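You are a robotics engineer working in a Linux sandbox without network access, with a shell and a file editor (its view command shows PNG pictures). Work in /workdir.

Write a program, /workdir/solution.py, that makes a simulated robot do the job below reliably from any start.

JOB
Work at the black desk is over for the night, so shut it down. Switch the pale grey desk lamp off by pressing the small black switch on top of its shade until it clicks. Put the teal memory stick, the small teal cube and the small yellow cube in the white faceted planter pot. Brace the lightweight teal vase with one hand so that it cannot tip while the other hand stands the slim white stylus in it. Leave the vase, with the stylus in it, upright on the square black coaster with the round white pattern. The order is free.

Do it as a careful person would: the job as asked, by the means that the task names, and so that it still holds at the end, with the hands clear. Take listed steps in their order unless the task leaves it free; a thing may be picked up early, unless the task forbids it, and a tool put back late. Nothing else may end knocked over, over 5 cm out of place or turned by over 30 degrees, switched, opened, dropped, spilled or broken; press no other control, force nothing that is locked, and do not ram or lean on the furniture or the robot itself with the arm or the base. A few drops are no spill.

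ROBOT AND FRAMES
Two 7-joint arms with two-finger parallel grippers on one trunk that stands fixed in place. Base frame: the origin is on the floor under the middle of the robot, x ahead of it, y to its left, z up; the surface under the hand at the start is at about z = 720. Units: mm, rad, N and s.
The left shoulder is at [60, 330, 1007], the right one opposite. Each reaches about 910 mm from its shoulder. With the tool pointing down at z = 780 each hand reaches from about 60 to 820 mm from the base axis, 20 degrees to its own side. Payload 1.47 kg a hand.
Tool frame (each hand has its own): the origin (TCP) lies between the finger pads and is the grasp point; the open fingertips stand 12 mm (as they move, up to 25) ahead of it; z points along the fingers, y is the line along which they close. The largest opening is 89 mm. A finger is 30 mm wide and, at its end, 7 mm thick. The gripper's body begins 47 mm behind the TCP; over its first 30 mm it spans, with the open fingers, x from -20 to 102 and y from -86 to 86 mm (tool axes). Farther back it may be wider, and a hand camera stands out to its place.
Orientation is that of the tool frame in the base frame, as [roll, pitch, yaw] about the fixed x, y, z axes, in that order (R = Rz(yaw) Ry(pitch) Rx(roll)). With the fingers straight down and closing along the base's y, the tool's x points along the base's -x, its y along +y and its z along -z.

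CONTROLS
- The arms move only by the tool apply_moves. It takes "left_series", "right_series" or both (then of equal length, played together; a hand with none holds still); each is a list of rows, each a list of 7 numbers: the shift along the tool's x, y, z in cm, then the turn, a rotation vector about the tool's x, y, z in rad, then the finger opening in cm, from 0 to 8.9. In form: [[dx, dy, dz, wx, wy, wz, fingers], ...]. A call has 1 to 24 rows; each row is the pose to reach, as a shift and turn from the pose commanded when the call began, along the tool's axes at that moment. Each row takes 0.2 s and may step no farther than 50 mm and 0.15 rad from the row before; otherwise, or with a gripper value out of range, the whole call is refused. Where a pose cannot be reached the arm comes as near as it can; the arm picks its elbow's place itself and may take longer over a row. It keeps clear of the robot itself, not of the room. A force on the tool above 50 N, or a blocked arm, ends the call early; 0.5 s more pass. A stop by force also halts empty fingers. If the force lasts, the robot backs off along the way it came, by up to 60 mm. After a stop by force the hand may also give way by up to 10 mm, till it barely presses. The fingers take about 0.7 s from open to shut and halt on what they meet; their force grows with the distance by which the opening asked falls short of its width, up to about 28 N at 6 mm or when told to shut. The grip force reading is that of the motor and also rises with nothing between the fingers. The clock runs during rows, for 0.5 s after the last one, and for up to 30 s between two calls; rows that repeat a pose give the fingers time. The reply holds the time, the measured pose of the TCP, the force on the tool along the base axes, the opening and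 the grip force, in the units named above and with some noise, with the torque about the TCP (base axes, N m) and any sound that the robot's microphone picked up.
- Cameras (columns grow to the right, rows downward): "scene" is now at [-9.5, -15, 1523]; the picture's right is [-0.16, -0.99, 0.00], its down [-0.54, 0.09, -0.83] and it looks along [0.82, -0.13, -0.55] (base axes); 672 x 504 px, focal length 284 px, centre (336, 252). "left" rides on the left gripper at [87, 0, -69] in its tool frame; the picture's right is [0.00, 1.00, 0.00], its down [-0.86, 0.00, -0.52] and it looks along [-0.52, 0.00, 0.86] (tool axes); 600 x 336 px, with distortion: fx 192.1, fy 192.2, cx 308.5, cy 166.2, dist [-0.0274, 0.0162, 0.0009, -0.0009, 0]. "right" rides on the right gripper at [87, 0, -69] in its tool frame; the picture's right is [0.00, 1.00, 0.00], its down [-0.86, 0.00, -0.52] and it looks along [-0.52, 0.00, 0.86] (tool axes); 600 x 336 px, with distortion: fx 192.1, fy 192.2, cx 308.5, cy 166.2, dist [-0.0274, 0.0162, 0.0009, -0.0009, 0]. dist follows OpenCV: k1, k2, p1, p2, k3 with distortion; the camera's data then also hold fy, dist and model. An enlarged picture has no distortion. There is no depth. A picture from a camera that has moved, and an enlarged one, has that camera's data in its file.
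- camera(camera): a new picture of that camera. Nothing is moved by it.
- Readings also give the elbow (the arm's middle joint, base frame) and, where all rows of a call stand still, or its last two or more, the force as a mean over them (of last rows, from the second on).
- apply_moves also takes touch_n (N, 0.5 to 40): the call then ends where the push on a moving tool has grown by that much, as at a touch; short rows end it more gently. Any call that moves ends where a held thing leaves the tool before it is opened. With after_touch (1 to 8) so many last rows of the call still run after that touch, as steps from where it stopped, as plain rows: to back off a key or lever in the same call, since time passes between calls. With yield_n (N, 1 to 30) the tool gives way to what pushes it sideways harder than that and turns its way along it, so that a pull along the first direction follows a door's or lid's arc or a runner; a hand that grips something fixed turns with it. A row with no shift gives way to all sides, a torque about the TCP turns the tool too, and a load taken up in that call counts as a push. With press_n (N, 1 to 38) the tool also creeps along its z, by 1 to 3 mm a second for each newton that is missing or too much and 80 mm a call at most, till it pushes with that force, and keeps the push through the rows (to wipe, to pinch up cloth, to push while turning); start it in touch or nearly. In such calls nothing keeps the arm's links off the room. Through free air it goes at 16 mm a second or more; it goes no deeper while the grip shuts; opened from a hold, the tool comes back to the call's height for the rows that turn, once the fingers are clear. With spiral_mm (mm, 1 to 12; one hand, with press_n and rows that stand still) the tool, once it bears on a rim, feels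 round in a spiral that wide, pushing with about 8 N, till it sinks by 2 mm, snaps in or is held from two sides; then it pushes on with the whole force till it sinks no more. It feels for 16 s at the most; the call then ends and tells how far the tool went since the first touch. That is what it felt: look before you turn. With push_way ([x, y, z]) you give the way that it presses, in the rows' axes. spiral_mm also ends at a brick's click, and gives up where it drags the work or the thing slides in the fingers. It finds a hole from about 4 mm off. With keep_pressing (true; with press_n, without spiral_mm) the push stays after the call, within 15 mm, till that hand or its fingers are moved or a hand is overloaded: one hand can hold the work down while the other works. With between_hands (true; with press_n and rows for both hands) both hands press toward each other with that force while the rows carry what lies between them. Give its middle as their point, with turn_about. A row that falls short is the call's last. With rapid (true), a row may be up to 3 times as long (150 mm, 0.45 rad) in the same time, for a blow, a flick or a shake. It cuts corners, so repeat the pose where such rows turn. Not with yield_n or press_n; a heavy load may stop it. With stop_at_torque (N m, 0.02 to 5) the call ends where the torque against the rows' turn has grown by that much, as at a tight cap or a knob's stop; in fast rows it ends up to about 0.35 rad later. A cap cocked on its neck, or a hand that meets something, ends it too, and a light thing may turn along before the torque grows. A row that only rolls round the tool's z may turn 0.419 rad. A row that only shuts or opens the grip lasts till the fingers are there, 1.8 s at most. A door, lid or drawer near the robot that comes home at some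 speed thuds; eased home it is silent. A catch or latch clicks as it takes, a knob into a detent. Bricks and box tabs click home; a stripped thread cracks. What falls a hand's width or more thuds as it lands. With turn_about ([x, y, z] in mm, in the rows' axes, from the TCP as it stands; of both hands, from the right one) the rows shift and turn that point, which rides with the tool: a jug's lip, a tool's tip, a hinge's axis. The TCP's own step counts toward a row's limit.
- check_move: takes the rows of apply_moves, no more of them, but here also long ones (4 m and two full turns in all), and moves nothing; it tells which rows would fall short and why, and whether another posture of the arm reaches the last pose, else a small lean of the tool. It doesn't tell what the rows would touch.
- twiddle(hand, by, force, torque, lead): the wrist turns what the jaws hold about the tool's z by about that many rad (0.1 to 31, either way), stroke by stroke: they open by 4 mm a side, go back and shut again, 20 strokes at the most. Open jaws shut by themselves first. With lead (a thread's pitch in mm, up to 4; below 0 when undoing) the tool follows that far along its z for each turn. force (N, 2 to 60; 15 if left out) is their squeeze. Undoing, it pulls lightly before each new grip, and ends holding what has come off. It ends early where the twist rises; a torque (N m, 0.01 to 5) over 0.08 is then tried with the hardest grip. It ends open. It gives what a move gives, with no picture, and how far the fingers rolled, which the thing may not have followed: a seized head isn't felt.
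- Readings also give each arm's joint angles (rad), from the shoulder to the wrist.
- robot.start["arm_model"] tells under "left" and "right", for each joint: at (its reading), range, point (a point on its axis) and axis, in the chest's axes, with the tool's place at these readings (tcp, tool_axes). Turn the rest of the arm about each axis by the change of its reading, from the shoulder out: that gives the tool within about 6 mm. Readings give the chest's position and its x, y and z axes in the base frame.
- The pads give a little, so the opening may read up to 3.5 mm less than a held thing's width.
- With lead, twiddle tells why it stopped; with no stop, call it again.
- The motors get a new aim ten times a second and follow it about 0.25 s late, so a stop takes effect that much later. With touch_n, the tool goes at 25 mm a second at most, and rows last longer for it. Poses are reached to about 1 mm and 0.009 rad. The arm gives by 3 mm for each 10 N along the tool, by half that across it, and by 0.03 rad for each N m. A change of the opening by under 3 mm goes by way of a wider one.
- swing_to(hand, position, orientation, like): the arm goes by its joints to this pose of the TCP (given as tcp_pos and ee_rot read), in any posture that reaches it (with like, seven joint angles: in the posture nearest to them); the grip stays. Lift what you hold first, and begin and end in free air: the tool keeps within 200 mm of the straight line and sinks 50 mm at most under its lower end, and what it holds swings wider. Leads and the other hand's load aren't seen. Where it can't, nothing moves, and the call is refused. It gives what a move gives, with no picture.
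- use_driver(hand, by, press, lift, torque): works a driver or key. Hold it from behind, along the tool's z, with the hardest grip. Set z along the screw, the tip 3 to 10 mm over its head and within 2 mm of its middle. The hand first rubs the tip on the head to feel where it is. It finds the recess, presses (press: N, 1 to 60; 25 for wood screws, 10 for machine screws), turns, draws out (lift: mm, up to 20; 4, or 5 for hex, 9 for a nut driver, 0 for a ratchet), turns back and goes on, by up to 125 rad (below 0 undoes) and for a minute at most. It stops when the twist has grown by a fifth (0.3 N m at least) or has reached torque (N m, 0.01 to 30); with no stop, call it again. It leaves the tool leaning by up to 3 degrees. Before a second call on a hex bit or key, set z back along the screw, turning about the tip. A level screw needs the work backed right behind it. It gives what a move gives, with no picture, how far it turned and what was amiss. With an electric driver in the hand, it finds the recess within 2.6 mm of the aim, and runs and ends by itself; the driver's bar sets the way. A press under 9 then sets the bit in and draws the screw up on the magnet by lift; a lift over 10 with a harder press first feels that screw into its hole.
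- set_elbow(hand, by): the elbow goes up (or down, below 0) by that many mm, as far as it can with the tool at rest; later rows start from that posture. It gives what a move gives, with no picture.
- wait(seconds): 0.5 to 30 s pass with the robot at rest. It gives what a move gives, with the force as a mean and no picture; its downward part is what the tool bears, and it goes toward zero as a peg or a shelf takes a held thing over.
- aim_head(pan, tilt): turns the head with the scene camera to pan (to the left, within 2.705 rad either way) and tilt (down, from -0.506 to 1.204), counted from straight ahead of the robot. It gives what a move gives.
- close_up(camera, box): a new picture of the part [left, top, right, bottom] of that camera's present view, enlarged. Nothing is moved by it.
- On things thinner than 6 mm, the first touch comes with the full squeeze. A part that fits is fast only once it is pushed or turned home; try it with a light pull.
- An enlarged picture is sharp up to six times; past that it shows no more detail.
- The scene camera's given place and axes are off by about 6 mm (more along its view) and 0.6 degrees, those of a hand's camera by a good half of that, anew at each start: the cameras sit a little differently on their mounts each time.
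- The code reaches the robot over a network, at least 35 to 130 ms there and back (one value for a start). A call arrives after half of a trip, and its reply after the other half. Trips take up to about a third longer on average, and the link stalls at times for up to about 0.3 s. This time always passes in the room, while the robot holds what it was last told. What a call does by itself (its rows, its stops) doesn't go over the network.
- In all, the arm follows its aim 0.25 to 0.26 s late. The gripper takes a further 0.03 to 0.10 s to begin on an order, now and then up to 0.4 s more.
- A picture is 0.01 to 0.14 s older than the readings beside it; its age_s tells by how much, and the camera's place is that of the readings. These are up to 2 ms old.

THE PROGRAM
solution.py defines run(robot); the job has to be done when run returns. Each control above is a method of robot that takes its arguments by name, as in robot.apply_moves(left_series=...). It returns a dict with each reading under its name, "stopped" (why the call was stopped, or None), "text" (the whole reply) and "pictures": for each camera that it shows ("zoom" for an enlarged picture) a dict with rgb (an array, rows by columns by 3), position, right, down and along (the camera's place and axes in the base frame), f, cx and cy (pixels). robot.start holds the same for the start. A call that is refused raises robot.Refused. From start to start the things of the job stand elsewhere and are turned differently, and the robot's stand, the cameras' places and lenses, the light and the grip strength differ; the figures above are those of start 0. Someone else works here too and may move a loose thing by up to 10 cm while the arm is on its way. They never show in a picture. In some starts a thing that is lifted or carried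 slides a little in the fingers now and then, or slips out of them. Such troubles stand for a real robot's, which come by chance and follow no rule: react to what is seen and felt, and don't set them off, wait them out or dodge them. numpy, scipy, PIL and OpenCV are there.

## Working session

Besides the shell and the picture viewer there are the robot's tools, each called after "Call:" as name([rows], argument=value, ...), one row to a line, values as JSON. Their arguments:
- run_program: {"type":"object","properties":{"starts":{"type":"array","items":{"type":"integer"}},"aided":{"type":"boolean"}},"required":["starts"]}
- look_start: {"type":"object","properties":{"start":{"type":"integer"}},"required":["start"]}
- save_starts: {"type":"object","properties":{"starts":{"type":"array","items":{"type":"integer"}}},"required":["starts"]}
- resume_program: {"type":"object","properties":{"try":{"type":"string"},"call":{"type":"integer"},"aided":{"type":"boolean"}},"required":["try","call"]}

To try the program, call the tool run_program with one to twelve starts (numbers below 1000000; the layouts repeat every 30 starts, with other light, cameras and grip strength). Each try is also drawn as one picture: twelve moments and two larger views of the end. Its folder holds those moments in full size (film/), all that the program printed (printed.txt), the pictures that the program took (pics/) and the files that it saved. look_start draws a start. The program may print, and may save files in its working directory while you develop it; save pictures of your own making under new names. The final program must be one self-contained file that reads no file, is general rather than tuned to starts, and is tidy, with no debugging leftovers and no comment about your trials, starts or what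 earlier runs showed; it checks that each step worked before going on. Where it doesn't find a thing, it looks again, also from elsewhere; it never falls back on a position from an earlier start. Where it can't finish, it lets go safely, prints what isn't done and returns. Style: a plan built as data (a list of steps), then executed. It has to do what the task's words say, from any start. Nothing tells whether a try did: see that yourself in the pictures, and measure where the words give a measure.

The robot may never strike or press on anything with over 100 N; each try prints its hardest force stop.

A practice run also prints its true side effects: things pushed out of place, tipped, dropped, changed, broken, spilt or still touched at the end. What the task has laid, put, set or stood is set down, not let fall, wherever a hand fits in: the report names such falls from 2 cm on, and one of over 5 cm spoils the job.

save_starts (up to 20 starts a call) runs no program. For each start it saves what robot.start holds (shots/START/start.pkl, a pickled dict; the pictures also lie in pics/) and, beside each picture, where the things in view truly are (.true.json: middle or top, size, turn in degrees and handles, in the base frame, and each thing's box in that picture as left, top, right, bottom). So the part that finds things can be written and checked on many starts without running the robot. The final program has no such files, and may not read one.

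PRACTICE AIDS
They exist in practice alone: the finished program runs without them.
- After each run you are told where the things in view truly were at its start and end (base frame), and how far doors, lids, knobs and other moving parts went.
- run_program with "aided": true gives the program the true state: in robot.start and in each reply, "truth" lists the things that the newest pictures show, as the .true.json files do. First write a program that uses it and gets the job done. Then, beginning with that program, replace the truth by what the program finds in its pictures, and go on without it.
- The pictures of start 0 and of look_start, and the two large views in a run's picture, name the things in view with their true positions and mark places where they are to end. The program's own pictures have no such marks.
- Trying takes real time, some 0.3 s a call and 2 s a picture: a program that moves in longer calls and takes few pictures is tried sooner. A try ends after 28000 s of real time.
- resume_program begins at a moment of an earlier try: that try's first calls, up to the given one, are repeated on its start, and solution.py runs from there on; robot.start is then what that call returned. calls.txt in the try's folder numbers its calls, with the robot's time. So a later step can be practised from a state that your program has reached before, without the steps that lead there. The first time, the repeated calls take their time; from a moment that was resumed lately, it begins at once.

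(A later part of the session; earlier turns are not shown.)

```bash
cd /workdir && sed -n 1,300p src/60_skills.py
```

```text
# ---------------------------------------------------------------- handling

# How a small thing is pinched: the width between the fingers, how high their tips stay and how the hand is turned
# to the thing; then how far from the thing's middle and at what lean (degrees) it may be done, best first.
Pinch = namedtuple("Pinch", "width above turn asides leans")
PINCHES = {
    "teal cube": Pinch(CUBE_EDGE, 10.0, 0, (0,), (0, -12, 12, -24, 24, -36, 36)),
    "yellow cube": Pinch(CUBE_EDGE, 10.0, 0, (0,), (0, -12, 12, -24, 24, -36, 36)),
    "memory stick": Pinch(18.0, 0.0, 0, (0, -7, 7), (0, -10, 10, -20, 20)),
    "stylus": Pinch(2 * STYLUS_RADIUS, 0.0, 0, (61,), (-12, 0, -20)),
}
# Pinches that only serve to bring a thing out of a tight spot.
MAKESHIFT_PINCHES = {
    "memory stick": [Pinch(53.0, 0.0, 90, (0, -6, 6, -11, 11), (0, -12, 12, -24, 24, -36, 36)),
                     Pinch(18.0, 0.0, 0, (14, -14, 21, -21), (0, -12, 12, -24, 24))],
    "stylus": [Pinch(2 * STYLUS_RADIUS, 0.0, 0, (0, -30, 30, -55, 55), (0, -15, 15, -30, 30, -45, 45))],
}
PAD_HALF = 15.0
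CARRY_GRIP, BRACE_GRIP, CARRY_HEIGHT = 66.0, 92.0, 18.0
FACINGS = np.radians(np.arange(-180, 180, 20))
VASE_BALLS = np.array([(0, 0, z, r) for z, r in ((45, 45), (78, 37), (105, 26), (135, 20), (155, 22))]
                      + [(*point, 12) for point in hoops([(12, 24)], 8)])
Team = namedtuple("Team", "cost foot left way")


def way_to_vase(tool):
    """The open fingers come in where the vase is slim, and then sink round its belly."""
    high = shifted(tool, 22 * UP)
    return [backed(high, 70), high, tool]


def best_of_each(options, now=None):
    """The best option for each way, best first; postures far from `now` count as a little worse."""
    if now is not None:
        options = [option._replace(cost=option.cost + 0.25 * effort(option.postures[0], now)) for option in options]
    best = {}
    for option in sorted(options, key=cost_of):
        best.setdefault(option.index, option)
    return list(best.values())


class Worker(Watcher):
    """The handling that the job is made of. Anything that goes amiss raises Setback."""

    def approach(self, hand, name, plan, space, opening=None, still_good=lambda way: True):
        """Goes to the start of the best way to a thing, and looks at the thing again from there.

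        plan(thing) gives the ways and their costs, space() where to judge them. Gives the way, fitted to the look."""
        for _ in range(5):
            before = self.things[name]
            ways, costs = plan(before)
            planned = np.array(ways[self.reach(hand, ways, costs, space())])
            if opening:
                self.grip(hand, opening)
            way = self.spot(hand, name).change_since(before) @ planned
            distance, angle = span(planned[1], way[1])
            near = distance < 3 and angle < 0.06 or distance < 18 and angle < 0.25 and self.fits(hand, space(), way)
            if near and still_good(way):
                return way
        raise Setback(f"the {name} is never where it was last seen")

    def feel_to(self, hand, goal, pace=2.5):
        """Creeps towards the goal and stops at a touch; tells whether it touched."""
        stopped = self.glide(hand, goal, pace=pace, touch_n=3.0)["stopped"]
        self.check_hold(hand)
        return bool(stopped)

    def take(self, hand, name, least, most):
        """Shuts the fingers on a thing whose width has to lie between least and most."""
        width = self.grip(hand, 0)
        if self.readings["stopped"] or not least < width < most:
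            raise Setback(f"the {hand} fingers missed the {name}")
        frame = np.linalg.inv(self.tool(hand)) @ self.things[name].frame
        frame[1, 3] = 0.0
        self.held[hand] = Hold(name, frame, max(0.3 * width, 5))

    def check_hold(self, hand):
        if self.held[hand] and self.width(hand) < self.held[hand].least:
            raise Setback(f"the {self.held[hand].name} slipped out of the {hand} hand")

    def let_go(self, hand, spare):
        self.grip(hand, self.width(hand) + spare)
        self.held[hand] = self.loads[hand] = None

    def draw_back(self, hand, by=70.0):
        """Takes the open hand back the way its fingers point, or as near to that as there is room for."""
        tool, space = self.tool(hand), self.space(hand, without=self.things)
        goals = [shifted(backed(tool, share * by), up * UP) for share in (1, 0.7, 0.4) for up in (15, 0, 30)]
        ways = np.array([blend(tool, goal, (0, 0.5, 1)) for goal in goals])
        gap, strain, _ = space.rate(np.tile(self.joints(hand), (len(ways), 1)), ways)
        self.glide(hand, goals[np.argmin(tightness(gap, strain) + 0.3 * np.arange(len(ways)))], pace=15)

    def park(self, hand):
        """Takes the hand up and out of the head's view of the work."""
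        side, work = (1 if hand == "left" else -1), self.space(hand, TRAVEL_OPENING)
        work.soft, work.give = [rod(self.head.position, point, 5) for point in carry(self.desk_frame, WORK_AREA)], 72.0
        if work.clearance(self.joints(hand)[None])[0] < 25 or self.tool(hand)[2, 3] < 1000:
            self.reach(hand, [[grasp(np.array([x, side * y, z]), facing, lean)]
                              for x, y, z in ((330, 330, 1230), (330, 330, 1050), (200, 500, 1280), (150, 650, 1280))
                              for facing in FACINGS[::2] for lean in (-0.6, 0.0, 0.6)], work=work)

    def park_left(self):
        try:
            self.park("left")
        except NoRoom:
            self.park("right")
            self.park("left")

    def take_stock(self):
        """Clears the head's view and finds where everything is now."""
        self.park_left()
        self.park("right")
        self.survey()
        self.at_rest = True

    def need(self, *names):
        """Makes sure that the things' places are known: by the head's camera, else by the right hand's."""
        missing = lambda: [name for name in names if name not in self.things and name not in self.stowed]
        if missing():
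            self.take_stock()
        for point in carry(self.desk_frame, SEARCH_POINTS):
            if not missing():
                return
            with contextlib.suppress(NoRoom):
                self.reach("right", [[grasp(point, facing, lean, 210)] for facing in FACINGS for lean in (-0.3, 0, 0.3, 0.6)])
                self.scan("right", missing())
        if missing():
            raise Setback("not to be found: " + ", ".join(missing()))

    def recover(self):
        """After a setback: puts down what the hands hold, takes them clear, and looks afresh."""
        for hand in ("right", "left"):
            hold = self.held[hand]
            if hold and self.width(hand) > hold.least and hand == "right":
                self.put_vase_aside() if hold.name == "vase" else self.put_aside()
            elif self.tool(hand)[2, 3] < DESK_Z + 200:
                self.let_go(hand, 8 if self.tool(hand)[2, 2] < -0.75 else WIDE_OPEN)
                self.draw_back(hand)
            self.held[hand] = self.loads[hand] = None
        self.take_stock()

    # ---- the lamp

    def switch_lamp_off(self):
        switch, axis = self.find_switch(), self.desk_frame[:3, :3] @ SWITCH_AXIS
        ways = []
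        for facing in math.atan2(axis[1], axis[0]) + np.radians([-40, -30, -20, -10, 0, 10]):
            along = unit(heading(facing) - axis * (heading(facing) @ axis))
            axes = np.column_stack([-axis, np.cross(axis, along), along]) @ about((0, 1, 0), radians(-4))
            on_it = pose(axes, switch - axes @ (-PAD_HALF, 0, 16))
            ways.append([shifted(on_it, -30 * axis), shifted(on_it, -7 * axis), shifted(on_it, 9 * axis)])
        clear, near, deep = ways[self.reach("right", ways, work=self.space("right", 1.0, without=["lamp cap"]))]
        self.grip("right", 0)
        before = self.lamp_glow()
        self.move("right", near, pace=10)
        for force in (2.5, 2.0, 2.0):
            reply = self.glide("right", deep, pace=0.8, touch_n=force)
            if "click" in reply["text"] or not reply["stopped"]:
                break
        self.glide("right", shifted(self.tool("right"), -10 * axis), pace=3)
        self.move("right", clear, pace=10)
        if self.lamp_glow() > before * (0.97 if "click" in reply["text"] else 0.85):
            raise Setback("the lamp's light has not gone out")
        self.lamp_off = True

    def find_switch(self):
        """Sights the switch with the right hand's camera from two sides."""
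        guess, sightings = carry(self.desk_frame, SWITCH_PLACE), []
        ahead = math.atan2(self.desk_frame[1, 0], self.desk_frame[0, 0])
        for facing, distance in ((-15, 120), (30, 85), (-25, 85), (10, 70)):
            self.reach("right", [[grasp(guess, ahead + radians(facing + turn), radians(lean), distance)]
                                 for turn in (-8, 0, 8) for lean in (80, 85, 90)])
            sightings += self.sight_switch(self.look("right"))
            switch = meeting_point(sightings)
            if switch is not None:
                self.align_desk(switch)
                return switch
        raise Setback("the lamp's switch is not to be seen")

    # ---- small things

    def lead_gap(self, tool, opening):
        """How far the lead stays from the fingers and from the space between them."""
        tip, half = tip_reach(opening), opening / 2 + 7
        jaws = block((-PAD_HALF, PAD_HALF), (-half, half), (tip - 45, tip)).moved(tool)
        return jaws.distance(beads(2, *self.lead[::3])[:, :3]).min() - LEAD_RADIUS

    def finger_room(self, name, width, tool):
        """The widest fair opening for a pinch at this pose, and the gap that it leaves to the thing's neighbours."""
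        near = [solid for other, thing in self.things.items() if other != name for solid in thing.solids()]
        for spare in (18, 13, 9, 6):
            balls = finger_balls(width + spare)
            gap = min((gap_to(near, carry(tool, balls[:, :3])) - balls[:, 3]).min(), self.lead_gap(tool, width + spare))
            if gap > 2:
                break
        return width + spare, gap

    def slide_out(self, thing, grip):
        """The shift that draws a flat thing, held at `grip`, out from under the lead; none if it lies free."""
        solid, = thing.solids()
        if solid.half[2] > 8 or solid.distance(beads(2, *self.lead[::3])[:, :3]).min() > 0:
            return np.zeros(3)
        crossing, across = self.lead[solid.distance(self.lead).argmin()], self.desk_frame[:3, 1]
        away = across * np.sign((grip - crossing) @ across)
        return away * ((crossing - solid.middle) @ away + np.abs(away @ solid.rotation) @ solid.half + 15)

    def pinch_ways(self, thing, pinch, shun_lead=False):
        """Ways to look at a thing, pinch it and lift it, and their costs."""
        sides, ways, costs = KINDS[thing.name].sides, [], []
        others = [solid for name, other in self.things.items() if name not in (thing.name, "coaster") for solid in other.solids()]
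        spine = carry(thing.frame, np.linspace(-1, 1, 9)[:, None] * (KINDS[thing.name].solids[0].half[0], 0, 0) + 5 * UP)
        for side, aside, lean in itertools.product(range(sides), pinch.asides, np.radians(pinch.leans)):
            facing = thing.yaw + radians(pinch.turn) + side * 2 * math.pi / sides
            tip = thing.foot + aside * heading(facing) + UP * (pinch.above + PAD_HALF * abs(math.sin(lean)))
            tool = grasp(tip, facing, lean, tip_reach(pinch.width))
            opening, gap = self.finger_room(thing.name, pinch.width, tool)
            if shun_lead and self.lead_gap(tool, opening) < 1:
                continue
            slide = self.slide_out(thing, tip)
            swept = gap_to(others, spine + np.linspace(0, 1, 6)[:, None, None] * slide).min() if slide.any() else 99
            bump = gap_to(self.in_room(UNEVEN), tip) < 18 and not pinch.above
            ways.append([backed(tool, 75), backed(tool, 30), tool, shifted(tool, slide + 6 * UP), shifted(tool, slide + 35 * UP)])
            costs.append(5 * abs(lean - radians(pinch.leans[0])) + 0.4 * pinch.asides.index(aside)
                         + (pinch.width + 18 - opening) / 8 + max(2 - gap, 0) + 1.5 * bump
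                         + np.linalg.norm(slide) / 40 + max(12 - swept, 0))
        if not ways:
            raise NoRoom(f"the lead is in the way at the {thing.name}")
        return ways, costs

    def pinch_space(self, pinch, without=()):
        flat = [name for name in self.things if name not in ("planter", "vase")]
        return self.space("right", pinch.width + 14, without=[*flat, *without])

    def pick(self, name, pinch, shun_lead):
        """Pinches a small thing with the right hand and lifts it."""
        self.openings["right"] = min(pinch.width + 18, TRAVEL_OPENING)
        _, above, tool, drawn, lifted = self.approach(
            "right", name, lambda thing: self.pinch_ways(thing, pinch, shun_lead), lambda: self.pinch_space(pinch),
            still_good=lambda way: not shun_lead or self.lead_gap(way[2], pinch.width + 6) > -0.5)
        self.openings["right"], _ = self.finger_room(name, pinch.width, tool)
        self.move("right", above, backed(tool, 16), pace=15)
        if self.feel_to("right", tool if pinch.above else shifted(tool, -2 * UP)):
            if self.tool("right")[2, 3] > tool[2, 3] + 11 - pinch.above / 2:
                raise Setback(f"the fingers came down on something beside the {name}")
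            self.glide("right", shifted(self.tool("right"), 1.2 * UP))
        self.take("right", name, min(pinch.width / 2, 5), pinch.width + min(0.3 * pinch.width, 8))
        solid = KINDS[name].solids[0].moved(self.held["right"].frame)
        reach = solid.rotation[:, 0] * (solid.half[0] - solid.half[1])
        self.loads["right"] = beads(solid.half[1] + 1, solid.middle - reach, solid.middle + reach)
        del self.things[name]
        self.move("right", shifted(tool, 6 * UP), drawn, lifted, pace=10)
        self.check_hold("right")

    def fetch(self, name):
        """Picks a small thing up properly, first bringing it into the open if there is no room for that."""
        for shun_lead, pinch in itertools.product((True, False), (PINCHES[name], *MAKESHIFT_PINCHES.get(name, ()))):
            try:
                self.pick(name, pinch, shun_lead)
            except NoRoom:
                continue
            if pinch is not PINCHES[name]:
                self.put_aside()
                self.pick(name, PINCHES[name], True)
            return
        raise NoRoom(f"the right hand has no room to take the {name}")

    def free_spots(self, radius, without=()):
        """Even places on the desk, near the robot, with so much room round them."""
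        spots = carry(self.desk_frame, [(x, y, DESK_Z) for x in range(55, 270, 35) for y in range(75, 400, 35)])
        return spots[(gap_to(self.obstacles(without), spots) > radius) & (self.gap_to_bumps(spots) > 36)]

    def gap_to_bumps(self, points):
        return np.minimum(gap_to(self.in_room(UNEVEN), points), self.gap_to_lead(points))

    def gap_to_lead(self, points):
        return spatial.KDTree(self.lead).query(points)[0] - LEAD_RADIUS

    def put_aside(self):
        """Lays the small thing that the right hand holds on a free part of the desk."""
        name, frame, _ = self.held["right"]
        if name == "stylus" and self.tool("right")[2, 2] > -0.75:
            self.glide("right", at_level(self.tool("right"), DESK_Z + VASE_HEIGHT + 175), pace=15)
        ends = np.linspace(-1, 1, 5)[:, None] * (KINDS[name].solids[0].half[0], 0, 0)
        obstacles, places, costs = self.obstacles(), [], []
        for spot, yaw in itertools.product(self.free_spots(35), FACINGS[::2]):
            place = Thing(name, spot, yaw)
            room = min(gap_to(obstacles, carry(place.frame, ends)).min(), self.gap_to_bumps(carry(place.frame, ends)).min() + 10)
            if room > 30 and carry(np.linalg.inv(self.desk_frame) @ place.frame, ends)[:, :2].min() > 30:
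                places.append(place)
                costs.append(max(110 - room, 0) / 25)
        if not places:
            raise NoRoom(f"there is no free place for the {name}")
        order = np.argsort(costs)[:120]
        tools = [places[k].frame @ np.linalg.inv(frame) for k in order]
        ways = [[shifted(tool, 45 * UP), shifted(tool, 2 * UP), backed(tool, 60)] for tool in tools]
        k = self.reach("right", ways, np.array(costs)[order], self.space("right", self.width("right") + 14))
        self.move("right", shifted(tools[k], 25 * UP), pace=15)
        self.feel_to("right", shifted(tools[k], -3 * UP))
```

```bash
cd /workdir && sed -n 300,600p src/60_skills.py
```

```text
        self.feel_to("right", shifted(tools[k], -3 * UP))
        self.things[name] = places[order[k]]
        self.let_go("right", 12)
        self.move("right", backed(self.tool("right"), 60), pace=15)

    def planter_ways(self, planter):
        """The held thing's ways into the planter: from a look at it, over the mouth, down as far as fingers go."""
        hold, ways, costs = self.held["right"], [], []
        middle = carry(hold.frame, KINDS[hold.name].solids[0].middle)
        held_lean = math.asin(hold.frame[0, 2])
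        for facing, lean in itertools.product(FACINGS, np.radians([0, -7, 7, -14, 14, -22, 22])):
            axes, depth = tool_axes(facing, lean), 45 - 30 * abs(lean)
            inside = pose(axes, planter.foot + UP * (PLANTER_HEIGHT - 6) - axes @ (middle[0], 0, tip_reach(20)))
            over = backed(inside, 28 + 25 * abs(lean))
            ways.append([shifted(over, 14 * UP - 30 * heading(facing)), over, backed(inside, 6 - depth)])
            costs.append(6 * abs(lean) + 2 * abs(lean - held_lean))
        return ways, costs

    def stow(self, name):
        """Puts a small thing in the planter."""
        self.need(name, "planter", "vase")
        self.fetch(name)
        space = lambda: self.space("right", self.width("right") + 8, without=["planter"])
        for offset in (0, 6, -6):
            view, over, deep = self.approach("right", "planter", self.planter_ways, space)
            shift = offset * over[:3, 0]
            self.move("right", shifted(over, shift), pace=15)
            self.feel_to("right", shifted(deep, shift), pace=2.8)
            top = carry(self.tool("right") @ self.held["right"].frame, 2 * KINDS[name].solids[0].middle)
            if top[2] < DESK_Z + PLANTER_HEIGHT + 2:
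                break
            self.move("right", over, pace=10)
        else:
            raise Setback(f"the {name} does not go into the planter")
        self.let_go("right", 7)
        self.move("right", shifted(over, shift), backed(over, 8), view, pace=12)
        self.stowed.add(name)
        if not self.seen_in_planter(name):
            raise Setback(f"the {name} is not to be seen in the planter")

    # ---- the vase

    def vase_paths(self, start, goal):
        """The best few paths for the vase's foot, low over the desk and round whatever is there, with their costs."""
        bends = carry(self.desk_frame, [(x, y, DESK_Z) for x in range(45, 400, 35) for y in range(45, 440, 35)])
        bends = np.vstack([(start + goal) / 2, bends])
        legs = np.stack([np.linalg.norm(bends - end, axis=1) for end in (start, goal)]) + 1e-6
        shares, first = np.linspace(0, 1, 17)[:, None, None], (legs[0] / legs.sum(0))[:, None]
        tracks = np.swapaxes(start + (bends - start) * np.minimum(shares / first, 1)
                             + (goal - bends) * np.maximum((shares - first) / (1 - first), 0), 0, 1)
        heights = np.repeat([CARRY_HEIGHT, 35, 80], len(tracks))
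        paths = np.tile(tracks, (3, 1, 1)) + heights[:, None, None] * UP
        balls = paths[:, 1:-1, None] + VASE_BALLS[:, :3]
        gaps = np.minimum(gap_to(self.obstacles(without=["vase"]), balls), self.gap_to_lead(balls) + 4) - VASE_BALLS[:, 3]
        gaps = gaps.min(2)
        costs = (tightness(np.maximum(gaps + 10, 0)).mean(1) + np.maximum(-gaps.min(1), 0) / 2 + heights / 18
                 + np.tile(legs.sum(0), 3) / 200)
        chosen = []
        for k in np.argsort(costs)[:60]:
            if all(np.abs(paths[k] - paths[other]).max() > 30 for other in chosen):
                chosen.append(k)
        return [(costs[k], paths[k, ::2]) for k in chosen[:3]]

    def vase_space(self):
        return self.space("right", WIDE_OPEN, without=["vase"])

    def carry_ways(self, vase, goal):
        """Whole ways to take the vase, carry it upright to the goal and leave it there."""
        grips, ends = list(itertools.product(FACINGS, np.radians((54, 66, 80)))), []
        for foot in (vase.foot, goal):
            ways = [way_to_vase(grasp(foot + UP * CARRY_GRIP, facing, lean, 3)) for facing, lean in grips]
            ends.append(best_of_each(self.vase_space().rank(self.joints("right"), ways)))
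        pairs = [(a.cost + b.cost + 0.6 * abs(turn), grips[a.index], turn) for a, b in itertools.product(*ends)
                 for turn in [wrapped(grips[b.index][0] - grips[a.index][0])] if grips[a.index][1] == grips[b.index][1]]
        pairs = sorted(pairs, key=lambda pair: pair[0])[:40]
        ways, costs = [], []
        for (cost, path), (_, (facing, lean), turn) in itertools.product(self.vase_paths(vase.foot, goal), pairs):
            facings = facing + turn * np.r_[0, np.linspace(0, 1, len(path)), 1]
            tools = [grasp(foot + UP * CARRY_GRIP, f, lean, 3) for foot, f in zip([vase.foot, *path, goal], facings)]
            ways.append([*way_to_vase(tools[0]), *tools[1:-1], *way_to_vase(tools[-1])[::-1]])
            costs.append(cost + 0.3 * abs(turn) + 1.0 * (lean < radians(60)))
        if not ways:
            raise NoRoom("the right arm has no room to carry the vase")
        return ways, costs

    def carry_vase(self, goal, onto=None):
        """Carries the vase with the right hand to the goal, which is looked at on the way if it is a thing."""
        _, high, tool, *path, down, _, _ = self.approach(
            "right", "vase", lambda vase: self.carry_ways(vase, goal), self.vase_space, WIDE_OPEN)
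        self.move("right", backed(high, 45), high, pace=14)
        self.move("right", tool, pace=6)
        self.take("right", "vase", 72, 87)
        foot = self.held["right"].frame[:3, 3]
        self.bear_vase(path[:1], pace=8)
        if onto:
            far = max(sum(apart(carry(step, foot), goal) > 105 for step in path), 1)
            self.bear_vase(path[1:far])
            self.things["vase"] = Thing("vase", carry(self.tool("right"), foot))
            self.glance("right", onto)
            path, seen = path[far - 1:], self.things[onto].foot
            if apart(seen, goal) > 20:
                raise Setback(f"the {onto} is not where it was")
            goal = at_height(seen, goal[2])
        miss = at_height(goal - carry(down, foot), 0)
        self.bear_vase([shifted(step, miss * (k + 1) / len(path)) for k, step in enumerate(path)])
        self.set_vase_down(shifted(down, miss))

    def bear_vase(self, steps, pace=22.0):
        """Moves with the vase in hand, and makes sure on the way that it has not sunk in the fingers."""
        for k in range(0, len(steps), 3):
            self.move("right", *steps[k:k + 3], pace=pace)
            if self.width("right") < 76:
                raise Setback("the vase slides in the fingers")

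    def set_vase_down(self, tool):
        """Lowers the vase at this tool pose till it stands, lets go and draws back."""
        self.feel_to("right", shifted(tool, -6 * UP), pace=2.0)
        foot = (self.tool("right") @ self.held["right"].frame)[:3, 3]
        self.things["vase"] = Thing("vase", at_height(foot, DESK_Z))
        self.let_go("right", WIDE_OPEN)
        clear, high, _ = way_to_vase(self.tool("right"))
        self.glide("right", high, clear, pace=10)

    def put_vase_aside(self):
        """Sets the vase down on the nearest free piece of desk that the hand can go straight to."""
        tool = self.tool("right")
        foot = at_height((tool @ self.held["right"].frame)[:3, 3], DESK_Z)
        spots = foot + np.array([r * heading(a) for r in (0, 15, 30, 50, 75, 100) for a in FACINGS[::2]])
        room = gap_to(self.obstacles(without=["vase"]), spots)
        inside = carry(np.linalg.inv(self.desk_frame), spots)[:, :2].min(1)
        ways = np.array([[tool, shifted(tool, (spot - foot) / 2), shifted(tool, spot - foot)] for spot in spots])
        gap, _, _ = self.vase_space().rate(np.tile(self.joints("right"), (len(ways), 1)), ways)
        k = np.argmin(np.linalg.norm(spots - foot, axis=1) + 5 * np.maximum(45 - np.minimum(room, inside), 0)
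                      + 10 * np.maximum(4 - gap, 0))
        self.glide("right", ways[k, -1], pace=15)
        self.set_vase_down(at_level(ways[k, -1], DESK_Z + CARRY_GRIP))

    def put_vase_on_coaster(self):
        self.need("vase", "coaster")
        self.carry_vase(at_height(self.things["coaster"].foot, DESK_Z + COASTER_HEIGHT), onto="coaster")
        self.take_stock()
        self.need("vase", "coaster")
        if not self.vase_on_coaster():
            raise Setback("the vase does not stand on the middle of the coaster")

    def vase_on_coaster(self):
        return {"vase", "coaster"} <= set(self.things) and apart(self.things["vase"].foot, self.things["coaster"].foot) < 18

    # ---- the stylus

    def brace_ways(self, foot):
        tools = [grasp(foot + UP * BRACE_GRIP, facing, lean, 3)
                 for facing in np.radians(np.arange(-120, 20, 20)) for lean in np.radians([78, 88])]
        return [[backed(tool, 75), tool] for tool in tools]

    def standing_ways(self, foot, lean, tip):
        """Ways to lower a stylus, whose tip is at `tip` in the tool frame, from over the vase to its floor."""
        ways = []
        for facing in FACINGS:
            axes = tool_axes(facing, lean)
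            down = pose(axes, foot + 3 * UP - axes @ tip)
            ways.append([shifted(down, UP * (VASE_HEIGHT + 25)), shifted(down, UP * 70), backed(down, 30), down])
        return ways

    def standing_space(self, left_at=None):
        space = self.space("right", 30.0, without=["vase", "stylus"], other_at=left_at)
        space.load = None
        return space

    def teams(self, feet, costs, lean, tip):
        """Ways for the left hand to brace the vase at one of the places while the right lowers the stylus.

        Gives them best first, one for each way of the right hand; the left camera sees how the stylus hangs."""
        ways = {"left": np.array([self.brace_ways(foot) for foot in feet]),
                "right": np.array([self.standing_ways(foot, lean, tip) for foot in feet])}
        spaces = {"left": self.space("left", WIDE_OPEN, ["vase", "stylus"], [self.arms["right"].home]),
                  "right": self.standing_space([self.arms["left"].home])}
        options = [best_of_each(spaces[hand].rank(self.joints(hand), np.concatenate(ways[hand])), self.joints(hand))
                   for hand in ("left", "right")]
        pairs, teams = [], {}
        for left, right in itertools.product(*options):
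            (place, i), (right_place, j) = divmod(left.index, ways["left"].shape[1]), divmod(right.index, len(FACINGS))
            way = ways["right"][right_place, j]
            if place == right_place and abs(way[0, :3, 1] @ ways["left"][place, i, 0, :3, 2]) > 0.55:
                pairs.append((Team(costs[place] + left.cost + right.cost, feet[place], left, way), right))
        for team, right in sorted(pairs, key=lambda pair: pair[0].cost)[:200]:
            gap = ball_gaps(*self.arms["left"].balls(team.left.postures[[0, 1, 1, 1]], WIDE_OPEN),
                            *self.arms["right"].balls(right.postures, 30.0)).min()
            team = team._replace(cost=team.cost + tightness(gap))
            if gap > LEAST_GAP and (right.index not in teams or team.cost < teams[right.index].cost):
                teams[right.index] = team
        if not teams:
            raise NoRoom("the hands have no room to work together at the vase")
        return sorted(teams.values(), key=cost_of)

    def bring_vase_to_hand(self):
        """Moves the vase, unless both hands can work well where it stands and it leaves room to take the stylus."""
        here, pinch = self.things["vase"].foot, PINCHES["stylus"]
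        feet = np.vstack([here, self.free_spots(62, without=["vase"])])
        costs = np.array([3.0 * (apart(foot, here) > 0) + apart(foot, here) / 300 for foot in feet])
        beyond_lead = (feet - self.lead[0]) @ self.desk_frame[:3, 1] > 0
        costs += 4.0 * beyond_lead * (costs > 0)
        picks = best_of_each(self.pinch_space(pinch, ["vase"]).rank(
            self.joints("right"), *self.pinch_ways(self.things["stylus"], pinch)))
        if picks:
            middles, radii = self.arms["right"].balls(np.array([pick.postures[2] for pick in picks]), TRAVEL_OPENING)
            for k, foot in enumerate(feet):
                gaps = (gap_to(Thing("vase", foot).solids(), middles) - radii).min(1)
                costs[k] += min(np.min([pick.cost - picks[0].cost for pick in picks] + tightness(gaps - 8)), 8)
        lean = radians(pinch.leans[0])
        tip = tool_axes(0, lean).T @ (-STYLUS_HALF - pinch.asides[0], 0, 0) + (0, 0, tip_reach(pinch.width))
        teams = self.teams(feet, costs, math.pi / 2 + lean, tip)
        for foot in list(dict.fromkeys(tuple(team.foot) for team in teams))[:4]:
            if apart(foot, here) == 0:
                return
            with contextlib.suppress(NoRoom):
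                return self.carry_vase(np.array(foot))
        raise NoRoom("the vase cannot be brought to where both hands reach it")

    def hold_stylus_over_vase(self, lean, tip):
        """Brings the stylus over the vase in a posture that leaves the left hand room; gives the way down."""
        for team in self.teams([self.things["vase"].foot], [0.0], lean, tip)[:4]:
            with contextlib.suppress(NoRoom):
                self.reach("right", [team.way], work=self.standing_space(team.left.postures))
                return team.way
        raise NoRoom("the right arm cannot bring the stylus over the vase")

    def brace_vase(self, way):
        """Takes hold of the vase with the left hand, clear of the right arm on its way down."""
        postures = self.standing_space().rate(self.joints("right")[None], np.array([way]))[2][0]

        def plan(vase):
            ways = self.brace_ways(vase.foot)
            return ways, [20 * max(0.55 - abs(way[0, :3, 1] @ start[:3, 2]), 0) for start, _ in ways]

        _, brace = self.approach("left", "vase", plan, lambda: self.space("left", WIDE_OPEN, ["vase"], postures), WIDE_OPEN)
        self.move("left", backed(brace, 50), brace, pace=14)
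        self.take("left", "vase", 50, 82)

    def stand_stylus(self):
        """Stands the stylus in the vase with the right hand while the left braces the vase."""
        self.need("stylus", "vase")
        self.bring_vase_to_hand()
        self.fetch("stylus")
        frame = self.held["right"].frame
        down = frame[:3, 0] * -np.sign(frame[0, 0])
        tip, lean = carry(frame, STYLUS_RADIUS * UP) + STYLUS_HALF * down, math.acos(down[2])
        way = self.hold_stylus_over_vase(lean, tip)
        self.brace_vase(way)
        if apart(self.things["vase"].foot, carry(way[0], tip)) > 22:
            ways = self.standing_ways(self.things["vase"].foot, lean, tip)
            costs = [20 * max(0.55 - abs(way[0][:3, 1] @ self.tool("left")[:3, 2]), 0) for way in ways]
            self.reach("right", ways, costs, self.standing_space())
        self.lower_stylus(tip, down)
        self.let_go("right", 20)
        self.stowed.add("stylus")
        self.glide("right", backed(self.tool("right"), 45), pace=12)
        self.let_go("left", WIDE_OPEN)
        self.glide("left", backed(self.tool("left"), 75), pace=15)
        if not self.seen_in_vase("left"):
            raise Setback("the stylus is not to be seen in the vase")
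        self.park_left()

    def lower_stylus(self, tip, down):
        """Aims the stylus at the vase's mouth by the left camera, and lowers it to the vase's floor."""
        offsets = itertools.cycle((0, 6, -6))
        for _ in range(6):
            self.check_hold("right")
            mouth, tip, down = self.sight_stylus(tip, down)
            tool = self.tool("right")
            over = shifted(tool, mouth + 14 * UP - carry(tool, tip))
            if apart(carry(tool, tip), mouth) > 12:
                self.move("right", shifted(over, 12 * UP), pace=8)
                continue
            over = shifted(over, next(offsets) * at_height(self.tool("left")[:3, 2], 0))
            self.move("right", over, pace=8)
            if not self.feel_to("right", shifted(over, -34 * UP), pace=3.0):
                break
            self.move("right", shifted(over, 12 * UP), pace=8)
        else:
            raise Setback("the stylus does not find the vase's mouth")
        floor = shifted(over, -UP * (VASE_HEIGHT + 14))
        if not self.feel_to("right", shifted(floor, 14 * UP), pace=5.0):
            self.feel_to("right", shifted(floor, -5 * UP), pace=1.5)
```

```bash
cd /workdir && cat src/45_finding.py src/40_view.py src/30_room.py
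```

```text
# ---------------------------------------------------------------- how things look

def corners(x, y, z):
    return np.array(list(itertools.product(x, y, z)), float)


def hoops(profile, sides=20):
    """The corners of a turned shape, from its (height, radius) pairs."""
    return np.array([r * heading(2 * math.pi * k / sides) + z * UP for z, r in profile for k in range(sides)])


def rounded(half_x, half_y, radius, z):
    return (corners((radius - half_x, half_x - radius), (radius - half_y, half_y - radius), (z,))[:, None]
            + hoops([(0, radius)], 12)).reshape(-1, 3)


def slab(level, length, width, half):
    """The blob that lies within `half` of a rectangle with these half sides."""
    off = lambda along, across: np.hypot(np.maximum(np.abs(along) - length, 0), np.maximum(np.abs(across) - width, 0))
    return Blob(level, math.hypot(length, width), half, off, np.arange(0, 180, min(57 * half / length, 15)) if length else [0])


def off_ring(along, across, radius):
    return np.abs(np.hypot(along, across) - radius)


def off_coaster_pattern(along, across):
    return np.minimum(off_ring(along, across, 27.9), np.abs(np.maximum(np.abs(along), np.abs(across)) - 42.6))


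# A mark is the outline of some corners: a patch of its tint, a hole in it, or a thin line of it.
Mark = namedtuple("Mark", "form tint corners weight", defaults=[1.0])
# A blob is a thing's rough plan at some level: what lies within `half` of a figure that reaches so far from its
# middle. off(along, across) is the distance from the figure, and `yaws` are the figure's turns to try (degrees).
Blob = namedtuple("Blob", "level reach half off yaws")
# `turns` are the yaws to try, `slack` how far the blob may lie from the thing, and `least` the match that counts
# as found. `guises` holds the marks for each way that the thing may lie.
Look = namedtuple("Look", "blob turns slack least guises")

CUBE = corners((-11, 11), (-11, 11), (0, CUBE_EDGE))
VASE = hoops(VASE_PROFILE)
PLANTER = hoops([(0, 28.5), (33, 44), (PLANTER_HEIGHT, 38.8)], 7)
STYLUS = hoops([(-STYLUS_HALF, 1), (15 - STYLUS_HALF, STYLUS_RADIUS), (STYLUS_HALF, STYLUS_RADIUS)], 8)[:, ::-1]
# The pointed and the blunt end of the stylus, each from its tip along z.
STYLUS_ENDS = [[Mark("patch", "white", hoops([(0, tip), (taper, STYLUS_RADIUS), (45, STYLUS_RADIUS)], 8))]
               for tip, taper in ((1, 15), (3.5, 1.5))]
SWITCH_MARKS = [Mark("hole", "light", corners((-4.5, 4.5), (-4.5, 4.5), (0, 4)) @ rod(0 * UP, SWITCH_AXIS, 1).rotation.T)]
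# The sunk screws at the pivots of the wide open fingers, in the tool frame.
FINGER_SCREWS = [Mark("patch", "black", hoops([(0, 4.8)], 16)[:, ::-1] + (13.3, y, -33.7)) for y in (-56.1, 56.1)]
STICK_GUISES = [[Mark("patch", "teal", corners((-26.5 * end, 14.2 * end), *body)),
                 Mark("patch", "white", corners((14.2 * end, 26.5 * end), *plug), 0.4)]
                for body, plug in ((((-9.2, 9.2), (2, 5)), ((-5.5, 5.5), (2, 6))), (((-4, 4), (2, 17)), ((-2, 2), (3, 15))))
                for end in (1, -1)]
VASE_MOUTH = Mark("hole", "light", hoops([(VASE_HEIGHT, 12.7)]), 0.5)
COASTER_RING = Mark("line", "white", hoops([(COASTER_HEIGHT, 27.9)], 32))
COASTER_BORDER = Mark("line", "white", rounded(42.6, 42.6, 6.5, COASTER_HEIGHT))
COASTER_BLOB = Blob(COASTER_HEIGHT, 60, 1.5, off_coaster_pattern, range(0, 90, 3))
LOOKS = {
    "planter": Look(Blob(PLANTER_HEIGHT, 35, 3, lambda u, v: off_ring(u, v, 35), [0.0]), range(0, 50, 10), 6, 0.55, [[
        Mark("patch", "white", PLANTER), Mark("line", "white", hoops([(PLANTER_HEIGHT, 36.8)], 7))]]),
    "vase": Look(slab(50, 0, 0, 42), (0,), 12, 0.5, [[Mark("patch", "teal", VASE), VASE_MOUTH]]),
    "coaster": Look(COASTER_BLOB, (-1, 0, 1), 3, 0.42, [[COASTER_RING, COASTER_BORDER]]),
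    "covered coaster": Look(COASTER_BLOB, (-1, 0, 1), 4, 0.25, [[COASTER_BORDER]]),
    "teal cube": Look(slab(11, 0, 0, 10), range(0, 90, 15), 5, 0.6, [[Mark("patch", "teal", CUBE)]]),
    "yellow cube": Look(slab(11, 0, 0, 10), range(0, 90, 15), 5, 0.5, [[Mark("patch", "yellow", CUBE)]]),
    "memory stick": Look(slab(4, 12, 0, 7), (-10, 0, 10), 8, 0.6, STICK_GUISES),
    "stylus": Look(slab(4, 78, 0, 3.5), (-1, 0, 1), 4, 0.75,
                   [[Mark("patch", "white", STYLUS * (end, 1, 1) + STYLUS_RADIUS * UP)] for end in (1, -1)]),
    "mouse pad": Look(slab(2, 102, 75, 20), (-5, 0, 5), 16, 0.7, [[Mark("patch", "orange", rounded(122.5, 95, 12, 2))]]),
}


# ---------------------------------------------------------------- finding things

COMPASS = np.array([heading(angle)[:2] for angle in np.radians(np.arange(1, 360, 7.5))])


def outlines(pixels, count=64):
    """Points spread evenly round the hull of each set of pixels (n, m, 2), and the outward normals there."""
    rows = np.arange(len(pixels))[:, None]
    hull = pixels[rows, (pixels @ COMPASS.T).argmax(1)]
    hull = np.concatenate([hull, hull[:, :1]], axis=1)
    along = np.cumsum(np.linalg.norm(np.diff(hull, axis=1, prepend=hull[:, :1]), axis=2) + 1e-6, axis=1)
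    along = (along / along[:, -1:] + 2 * rows).ravel()
    points, ahead = (np.stack([np.interp((np.arange(count) + share) / count + 2 * rows, along, hull[..., k].ravel())
                               for k in (0, 1)], axis=-1) for share in (0.49, 0.51))
    return points, unit(ahead - points + 1e-12)[..., ::-1] * (1, -1)


def match(view, marks, frames, reach=1.5):
    """How well the marks fit the picture, up to 1, at each of the frames; `reach` is the fit's slack in pixels."""
    total = 0.0
    for form, tint, points, weight in marks:
        on, outward = outlines(view.pixels(points @ frames[:, :3, :3].transpose(0, 2, 1) + frames[:, None, :3, 3]))
        layer, step = view.tint(tint, reach / 2), outward * (reach + (form == "line"))
        inner, outer = view.read(layer, on - step), view.read(layer, on + step)
        if form == "line":
            contrast = 1.5 * (view.read(layer, on) - np.maximum(inner, outer) / 2 - (inner + outer) / 4)
        else:
            contrast = inner - outer if form == "patch" else outer - inner
        seen = np.mean(np.isfinite(contrast), axis=1)
        total += weight * np.nansum(np.tanh(contrast), axis=1) / contrast.shape[1] / np.maximum(0.3 + 0.7 * seen, 0.6)
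    return total / sum(mark.weight for mark in marks)


def settle(view, marks, frames_at, guesses, steps, slack):
    """Slides the marks from the best of the guesses to where they fit best; gives the match and the settings.

    frames_at turns rows of settings into frames; `steps` are the settings' changes for about a millimetre."""
    guesses = np.array(guesses, float)
    moves = np.array(list(itertools.product(*[(0, -step, step) if step else (0,) for step in steps])))
    scale = view.scale(frames_at(guesses)[0, :3, 3])
    stride = slack / 2
    guesses = guesses[np.argsort(-match(view, marks, frames_at(guesses), max(round(slack * scale / 2), 1.5)))[:6]]
    tries = (guesses[:, None] + stride * moves).reshape(-1, len(steps))
    for _ in range(40):
        reach = max(round(stride * scale * 1.5) / 1.5, 1.5)
        scores = match(view, marks, frames_at(tries), reach)
        if scores.argmax() == 0:
            if stride < 0.3:
                break
            stride /= 2
        tries = tries[scores.argmax()] + stride * moves
    return scores.max(), tries[0]


def best_fit(fits):
    return max(fits, key=lambda fit: fit[0], default=(0.0, None))


def frames_of(turns, places):
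    """A frame for each row of rotation vectors and of places."""
    frames = np.tile(np.eye(4), (len(places), 1, 1))
    frames[:, :3, :3], frames[:, :3, 3] = Rotation.from_rotvec(turns).as_matrix(), places
    return frames


def standing_frames(settings):
    """Frames on the desk from rows of x, y, yaw and seeming size, which takes up a camera's error along its view."""
    frames = frames_of(settings[:, 2:3] * UP, settings[:, :3] * (1, 1, 0) + DESK_Z * UP)
    frames[:, :3, :3] *= np.clip(settings[:, 3], 0.93, 1.07)[:, None, None]
    return frames


def blob_places(view, look, middle, radius, allowed, count=4):
    """The likeliest places (x, y, yaw) of a thing within so far of `middle`, by its rough plan."""
    level, reach, half, off_figure, yaws = look.blob
    cell, rim = max(half / 5, 1.5), max(half / 2, 4)
    extent = math.ceil((reach + half + 1.5 * rim) / cell)
    offsets = np.arange(-extent - radius // cell, extent + radius // cell + 1) * cell
    plan = at_height(middle, DESK_Z + level) + np.stack(np.meshgrid(offsets, offsets, [0], indexing="ij"), axis=-1)[:, :, 0]
    layer = view.read(view.tint(look.guises[0][0].tint), view.pixels(plan))
    if np.isnan(layer).all():
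        return []
    layer = np.nan_to_num(layer, nan=np.nanpercentile(layer, 30)).astype(np.float32)
    u, v = np.mgrid[-extent:extent + 1, -extent:extent + 1] * cell
    yaws, responses = np.radians(yaws), []
    for yaw in yaws:
        off = off_figure(u * math.cos(yaw) + v * math.sin(yaw), v * math.cos(yaw) - u * math.sin(yaw))
        inner, outer = off <= half, np.abs(off - half - rim) <= rim / 2
        responses.append(cv2.filter2D(layer, -1, (inner / inner.sum() - outer / outer.sum()).astype(np.float32)))
    best = np.max(responses, axis=0)[extent:-extent, extent:-extent]
    i, j = np.nonzero(best == ndimage.maximum_filter(best, size=int((half + 10) / cell) * 2 + 1))
    order = np.argsort(-best[i, j])[:60]
    i, j = i[order] + extent, j[order] + extent
    good = allowed(plan[i, j])
    return [(*plan[a, b, :2], yaws[np.argmax([one[a, b] for one in responses])]) for a, b in zip(i[good], j[good])][:count]


def fit_thing(view, name, place):
    """Fits a thing's marks near a rough place (x, y, yaw); gives the match and the thing."""
    look = LOOKS[name]
    guesses = [(*place[:2], place[2] + radians(turn), 1.0) for turn in look.turns]
    steps = (1, 1, (len(look.turns) > 1) / np.abs(look.guises[0][-1].corners[:, 0]).max(), 0.012 * (name in BULKY))
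    score, (x, y, yaw, _) = best_fit(settle(view, marks, standing_frames, guesses, steps, look.slack) for marks in look.guises)
    return score, Thing(name, (x, y, DESK_Z), yaw)


def find_thing(view, name, middle, radius, allowed):
    """The best fit of a thing within so far of `middle`, at places that are allowed; gives the match and the thing."""
    return best_fit(fit_thing(view, name, place) for place in blob_places(view, LOOKS[name], middle, radius, allowed))


def trace_lead(view, lead, across, slack, watched=True):
    """The lead's points, moved sideways to the smooth course on which the picture shows a thin line.

    Points that are not `watched` are not looked for and only follow the others."""
    shifts = np.arange(-slack, slack + 1.0)
    points = lead[:, None] + shifts[:, None] * across
    pixels, layer = view.pixels(points), view.tint("light", 0.4)
    step = view.pixels(points + across) - pixels
    side = unit(step) * np.clip(3.5 * np.linalg.norm(step, axis=2, keepdims=True), 2.5, 9)
    on, left, right = (view.read(layer, pixels + k * side) for k in (0, -1, 1))
    line = np.maximum(on - np.maximum(left, right), (np.minimum(left, right) - on) / 1.5)
    costs = 0.003 * np.abs(shifts) - np.nan_to_num(np.tanh(3 * np.maximum(line, 0))) * np.reshape(watched, (-1, 1))
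    total, origins = costs[-1] + np.abs(shifts) / 10, []
    for row in costs[-2::-1]:
        choices = total + 0.025 * (shifts[:, None] - shifts) ** 2
        origins.append(choices.argmin(1))
        total = row + choices.min(1)
    course = [total.argmin()]
    for origin in origins[::-1]:
        course.append(origin[course[-1]])
    return points[np.arange(len(lead)), course]


# ---------------------------------------------------------------- pictures

# How strongly a pixel has each tint; a step of one is a clear difference.
TINTS = {
    "teal": lambda r, g, b: 7 * (np.minimum(g, b) - r) / (np.maximum(g, b) + 40),
    "yellow": lambda r, g, b: 7 * np.maximum(np.minimum(2 * g - r - b, 2 * (r - b)), 0) / (r + 40),
    "orange": lambda r, g, b: 6 * (r - b) / (r + 40),
    "white": lambda r, g, b: 4 * np.log(np.minimum(np.minimum(r, g), b) + 25),
    "light": lambda r, g, b: 4 * np.log((r + g + b) / 3 + 25),
    "black": lambda r, g, b: -6 * np.log((r + g + b) / 3 + 5),
}


class View:
    """A picture, freed of distortion, with its camera's data; `offset` corrects the camera's place."""

    def __init__(self, picture, offset=0.0):
        self.rgb = np.asarray(picture["rgb"], np.float32)
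        self.position = np.array(picture["position"], float) + offset
        self.axes = np.array([picture["right"], picture["down"], picture["along"]], float)
        self.focal = np.array([picture["f"], picture.get("fy", picture["f"])])
        self.centre = np.array([picture["cx"], picture["cy"]]) - 0.5
        self.size = np.array(self.rgb.shape[1::-1])
        self.shown = np.ones(self.rgb.shape[:2], np.float32)
        self.tints = {}
        if picture.get("dist") is not None:
            lens = np.array([[self.focal[0], 0, self.centre[0]], [0, self.focal[1], self.centre[1]], [0, 0, 1]])
            self.rgb, self.shown = (cv2.undistort(layer, lens, np.array(picture["dist"], float))
                                    for layer in (self.rgb, self.shown))

    def pixels(self, points):
        local = (np.asarray(points, float) - self.position) @ self.axes.T
        return local[..., :2] / np.maximum(local[..., 2:], 1) * self.focal + self.centre

    def ray(self, pixel):
        return unit(np.append((pixel - self.centre) / self.focal, 1) @ self.axes)

    def scale(self, point):
        """Pixels to the millimetre at a point."""
        return self.focal[0] / max((point - self.position) @ self.axes[2], 30)

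    def box(self, points):
        """The part of the picture that holds the points, as close_up takes it."""
        pixels = self.pixels(points)
        corners = np.clip([np.floor(pixels.min(0)), np.ceil(pixels.max(0))], 0, self.size)
        return [int(value) for value in corners.ravel()]

    def tint(self, name, blur=0.7):
        if (name, blur) not in self.tints:
            plain = TINTS[name](*np.moveaxis(cv2.GaussianBlur(self.rgb, (0, 0), 0.5), -1, 0))
            self.tints[name, blur] = cv2.GaussianBlur(plain, (0, 0), blur)
        return self.tints[name, blur]

    def read(self, layer, pixels):
        """A layer's values at these pixels; NaN where the picture does not show them."""
        where = np.clip(pixels, -9, 9999).reshape(-1, pixels.shape[-2], 2).astype(np.float32)
        values, shown = (cv2.remap(one, where, None, cv2.INTER_LINEAR) for one in (layer, self.shown))
        return np.where(shown > 0.99, values, np.nan).reshape(pixels.shape[:-1])

    def without(self, *clouds):
        """The same view, less what the hull of each cloud of points covers."""
        view = copy.copy(self)
        view.shown = self.shown.copy()
        for cloud in clouds:
            hull = cv2.convexHull(np.clip(self.pixels(cloud), -9999, 9999).round().astype(np.int32))
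            cv2.fillConvexPoly(view.shown, hull, 0.0)
        return view


def meeting_point(sightings):
    """Where two of the sight lines (origin, direction) meet at a fair angle, or None."""
    for (a, u), (b, v) in itertools.combinations(sightings[::-1], 2):
        if u @ v < math.cos(radians(18)):
            s, t = np.linalg.lstsq(np.column_stack([u, -v]), b - a, rcond=None)[0]
            if math.dist(a + s * u, b + t * v) < 4:
                return (a + s * u + b + t * v) / 2
    return None


# ---------------------------------------------------------------- the room

# The furniture, with some margin, in the desk's own frame: origin under its front right corner,
# x towards the wall, y to the left. Where that frame lies is measured from the pictures.
DESK_TOP = block((0, 800), (0, 1700), (600, DESK_Z))
FURNITURE = {
    "wall": block((790, 900), (-1500, 2000), (0, 2400)),
    "bench": block((25, 800), (-1600, -92), (0, 1075)),
    "things on the bench": block((70, 800), (-1600, -120), (1000, 1112)),
    "printer": block((190, 800), (-1600, -260), (1000, 1650)),
    "print head": block((400, 620), (-300, -100), (1230, 1650)),
    "jug": block((30, 300), (-700, -400), (1000, 1300)),
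    "duster": rod((430, -55, 600), (430, -55, 1060), 60),
    "laptop": block((242, 504), (364, 738), (932, 966), yaw=-12, pitch=-25),
    "laptop stand": block((320, 560), (388, 696), (700, 925), yaw=-12),
    "laptop lid": block((458, 500), (340, 716), (990, 1265), yaw=-12),
    "monitor": block((400, 700), (680, 1400), (700, 1450)),
    "keyboard": block((290, 520), (780, 1400), (700, 765)),
    "mouse": rod((182, 606, 700), (182, 606, 772), 65),
    "speaker": block((433, 623), (52, 224), (700, 982), yaw=-12),
    "modem": block((520, 760), (240, 340), (700, 1030), yaw=-12),
    "lamp shade": rod((545, 190, 1240), (497, 164, 1354), 100),
    "lamp cap": rod((497, 164, 1354), (466, 148, 1427), 45),
    "lamp arm": rod((520, 120, 1405), (780, 20, 1170), 35),
}
UNEVEN = [block((10, 80), (25, 70), (700, 728)), block((76, 266), (435, 680), (700, 723), yaw=-11)]
# The laptop's lead lies across the desk and then rises to the laptop; its true course is traced in the pictures.
LEAD_RADIUS, LEAD_GIVE = 2.0, 20.0
LEAD = beads(8, (0, 323, 722), (160, 335, 722), (205, 337, 735), (280, 338, 815), (352, 344, 958))[:, :3]
PAD_PLACE, PAD_YAW = np.array([171.0, 557.0, DESK_Z]), radians(-101.2)
WORK_AREA = np.array([(x, y, DESK_Z) for x in (-20, 260, 540) for y in (-10, 300, 610)])
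SEARCH_POINTS = np.array([(x, y, DESK_Z) for x, y in ((330, 240), (120, 330), (120, 120), (330, 110), (100, 480))])
SWITCH_PLACE, SWITCH_AXIS = np.array([470.0, 148.0, 1423.0]), unit([0.36, 0.21, -0.91])
LAMPLIT_WALL, UNLIT_WALL = (np.array([(795, y, z) for y in range(-30, 400, 10) for z in range(low, low + 120, 10)])
                            for low in (1150, 1380))


# ---------------------------------------------------------------- the things of the job

CUBE_EDGE, STYLUS_HALF, STYLUS_RADIUS = 22.0, 83.0, 4.5
PLANTER_HEIGHT, VASE_HEIGHT, COASTER_HEIGHT = 65.0, 120.0, 4.0
VASE_PROFILE = [(0, 30), (10, 36.5), (20, 41), (30, 44), (42, 45.5), (55, 44), (70, 40), (85, 34), (100, 27), (120, 19)]

# Each thing's own frame stands on the desk under its middle. `sides` is how often it repeats in one turn.
Kind = namedtuple("Kind", "sides solids")
KINDS = {
    "teal cube": Kind(4, [block((-11, 11), (-11, 11), (0, CUBE_EDGE))]),
    "yellow cube": Kind(4, [block((-11, 11), (-11, 11), (0, CUBE_EDGE))]),
    "memory stick": Kind(2, [block((-26.5, 26.5), (-9, 9), (0, 8))]),
    "stylus": Kind(2, [block((-STYLUS_HALF, STYLUS_HALF), (-STYLUS_RADIUS, STYLUS_RADIUS), (0, 2 * STYLUS_RADIUS))]),
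    "planter": Kind(360, [rod((0, 0, 0), (0, 0, PLANTER_HEIGHT), 44)]),
    "vase": Kind(360, [rod((0, 0, 0), (0, 0, z), r) for z, r in ((70, 45), (95, 37), (VASE_HEIGHT, 27))]),
    "coaster": Kind(360, [block((-50, 50), (-50, 50), (0, COASTER_HEIGHT))]),
}
TALL = ("vase", "planter")
BULKY = (*TALL, "coaster")
STYLUS_IN_VASE = rod((0, 0, VASE_HEIGHT), (0, 0, 172), 22)


class Thing:
    def __init__(self, name, foot, yaw=0.0):
        self.name, self.foot, self.yaw = name, np.array(foot, float), yaw
        self.frame = pose(about(UP, yaw), foot)

    def solids(self):
        return [solid.moved(self.frame) for solid in KINDS[self.name].solids]

    def change_since(self, before):
        """The least motion that brings the thing from where it was to where it is."""
        turn = wrapped(self.yaw - before.yaw, 2 * math.pi / KINDS[self.name].sides)
        return pose(about(UP, turn), self.foot) @ pose(np.eye(3), -before.foot)
```

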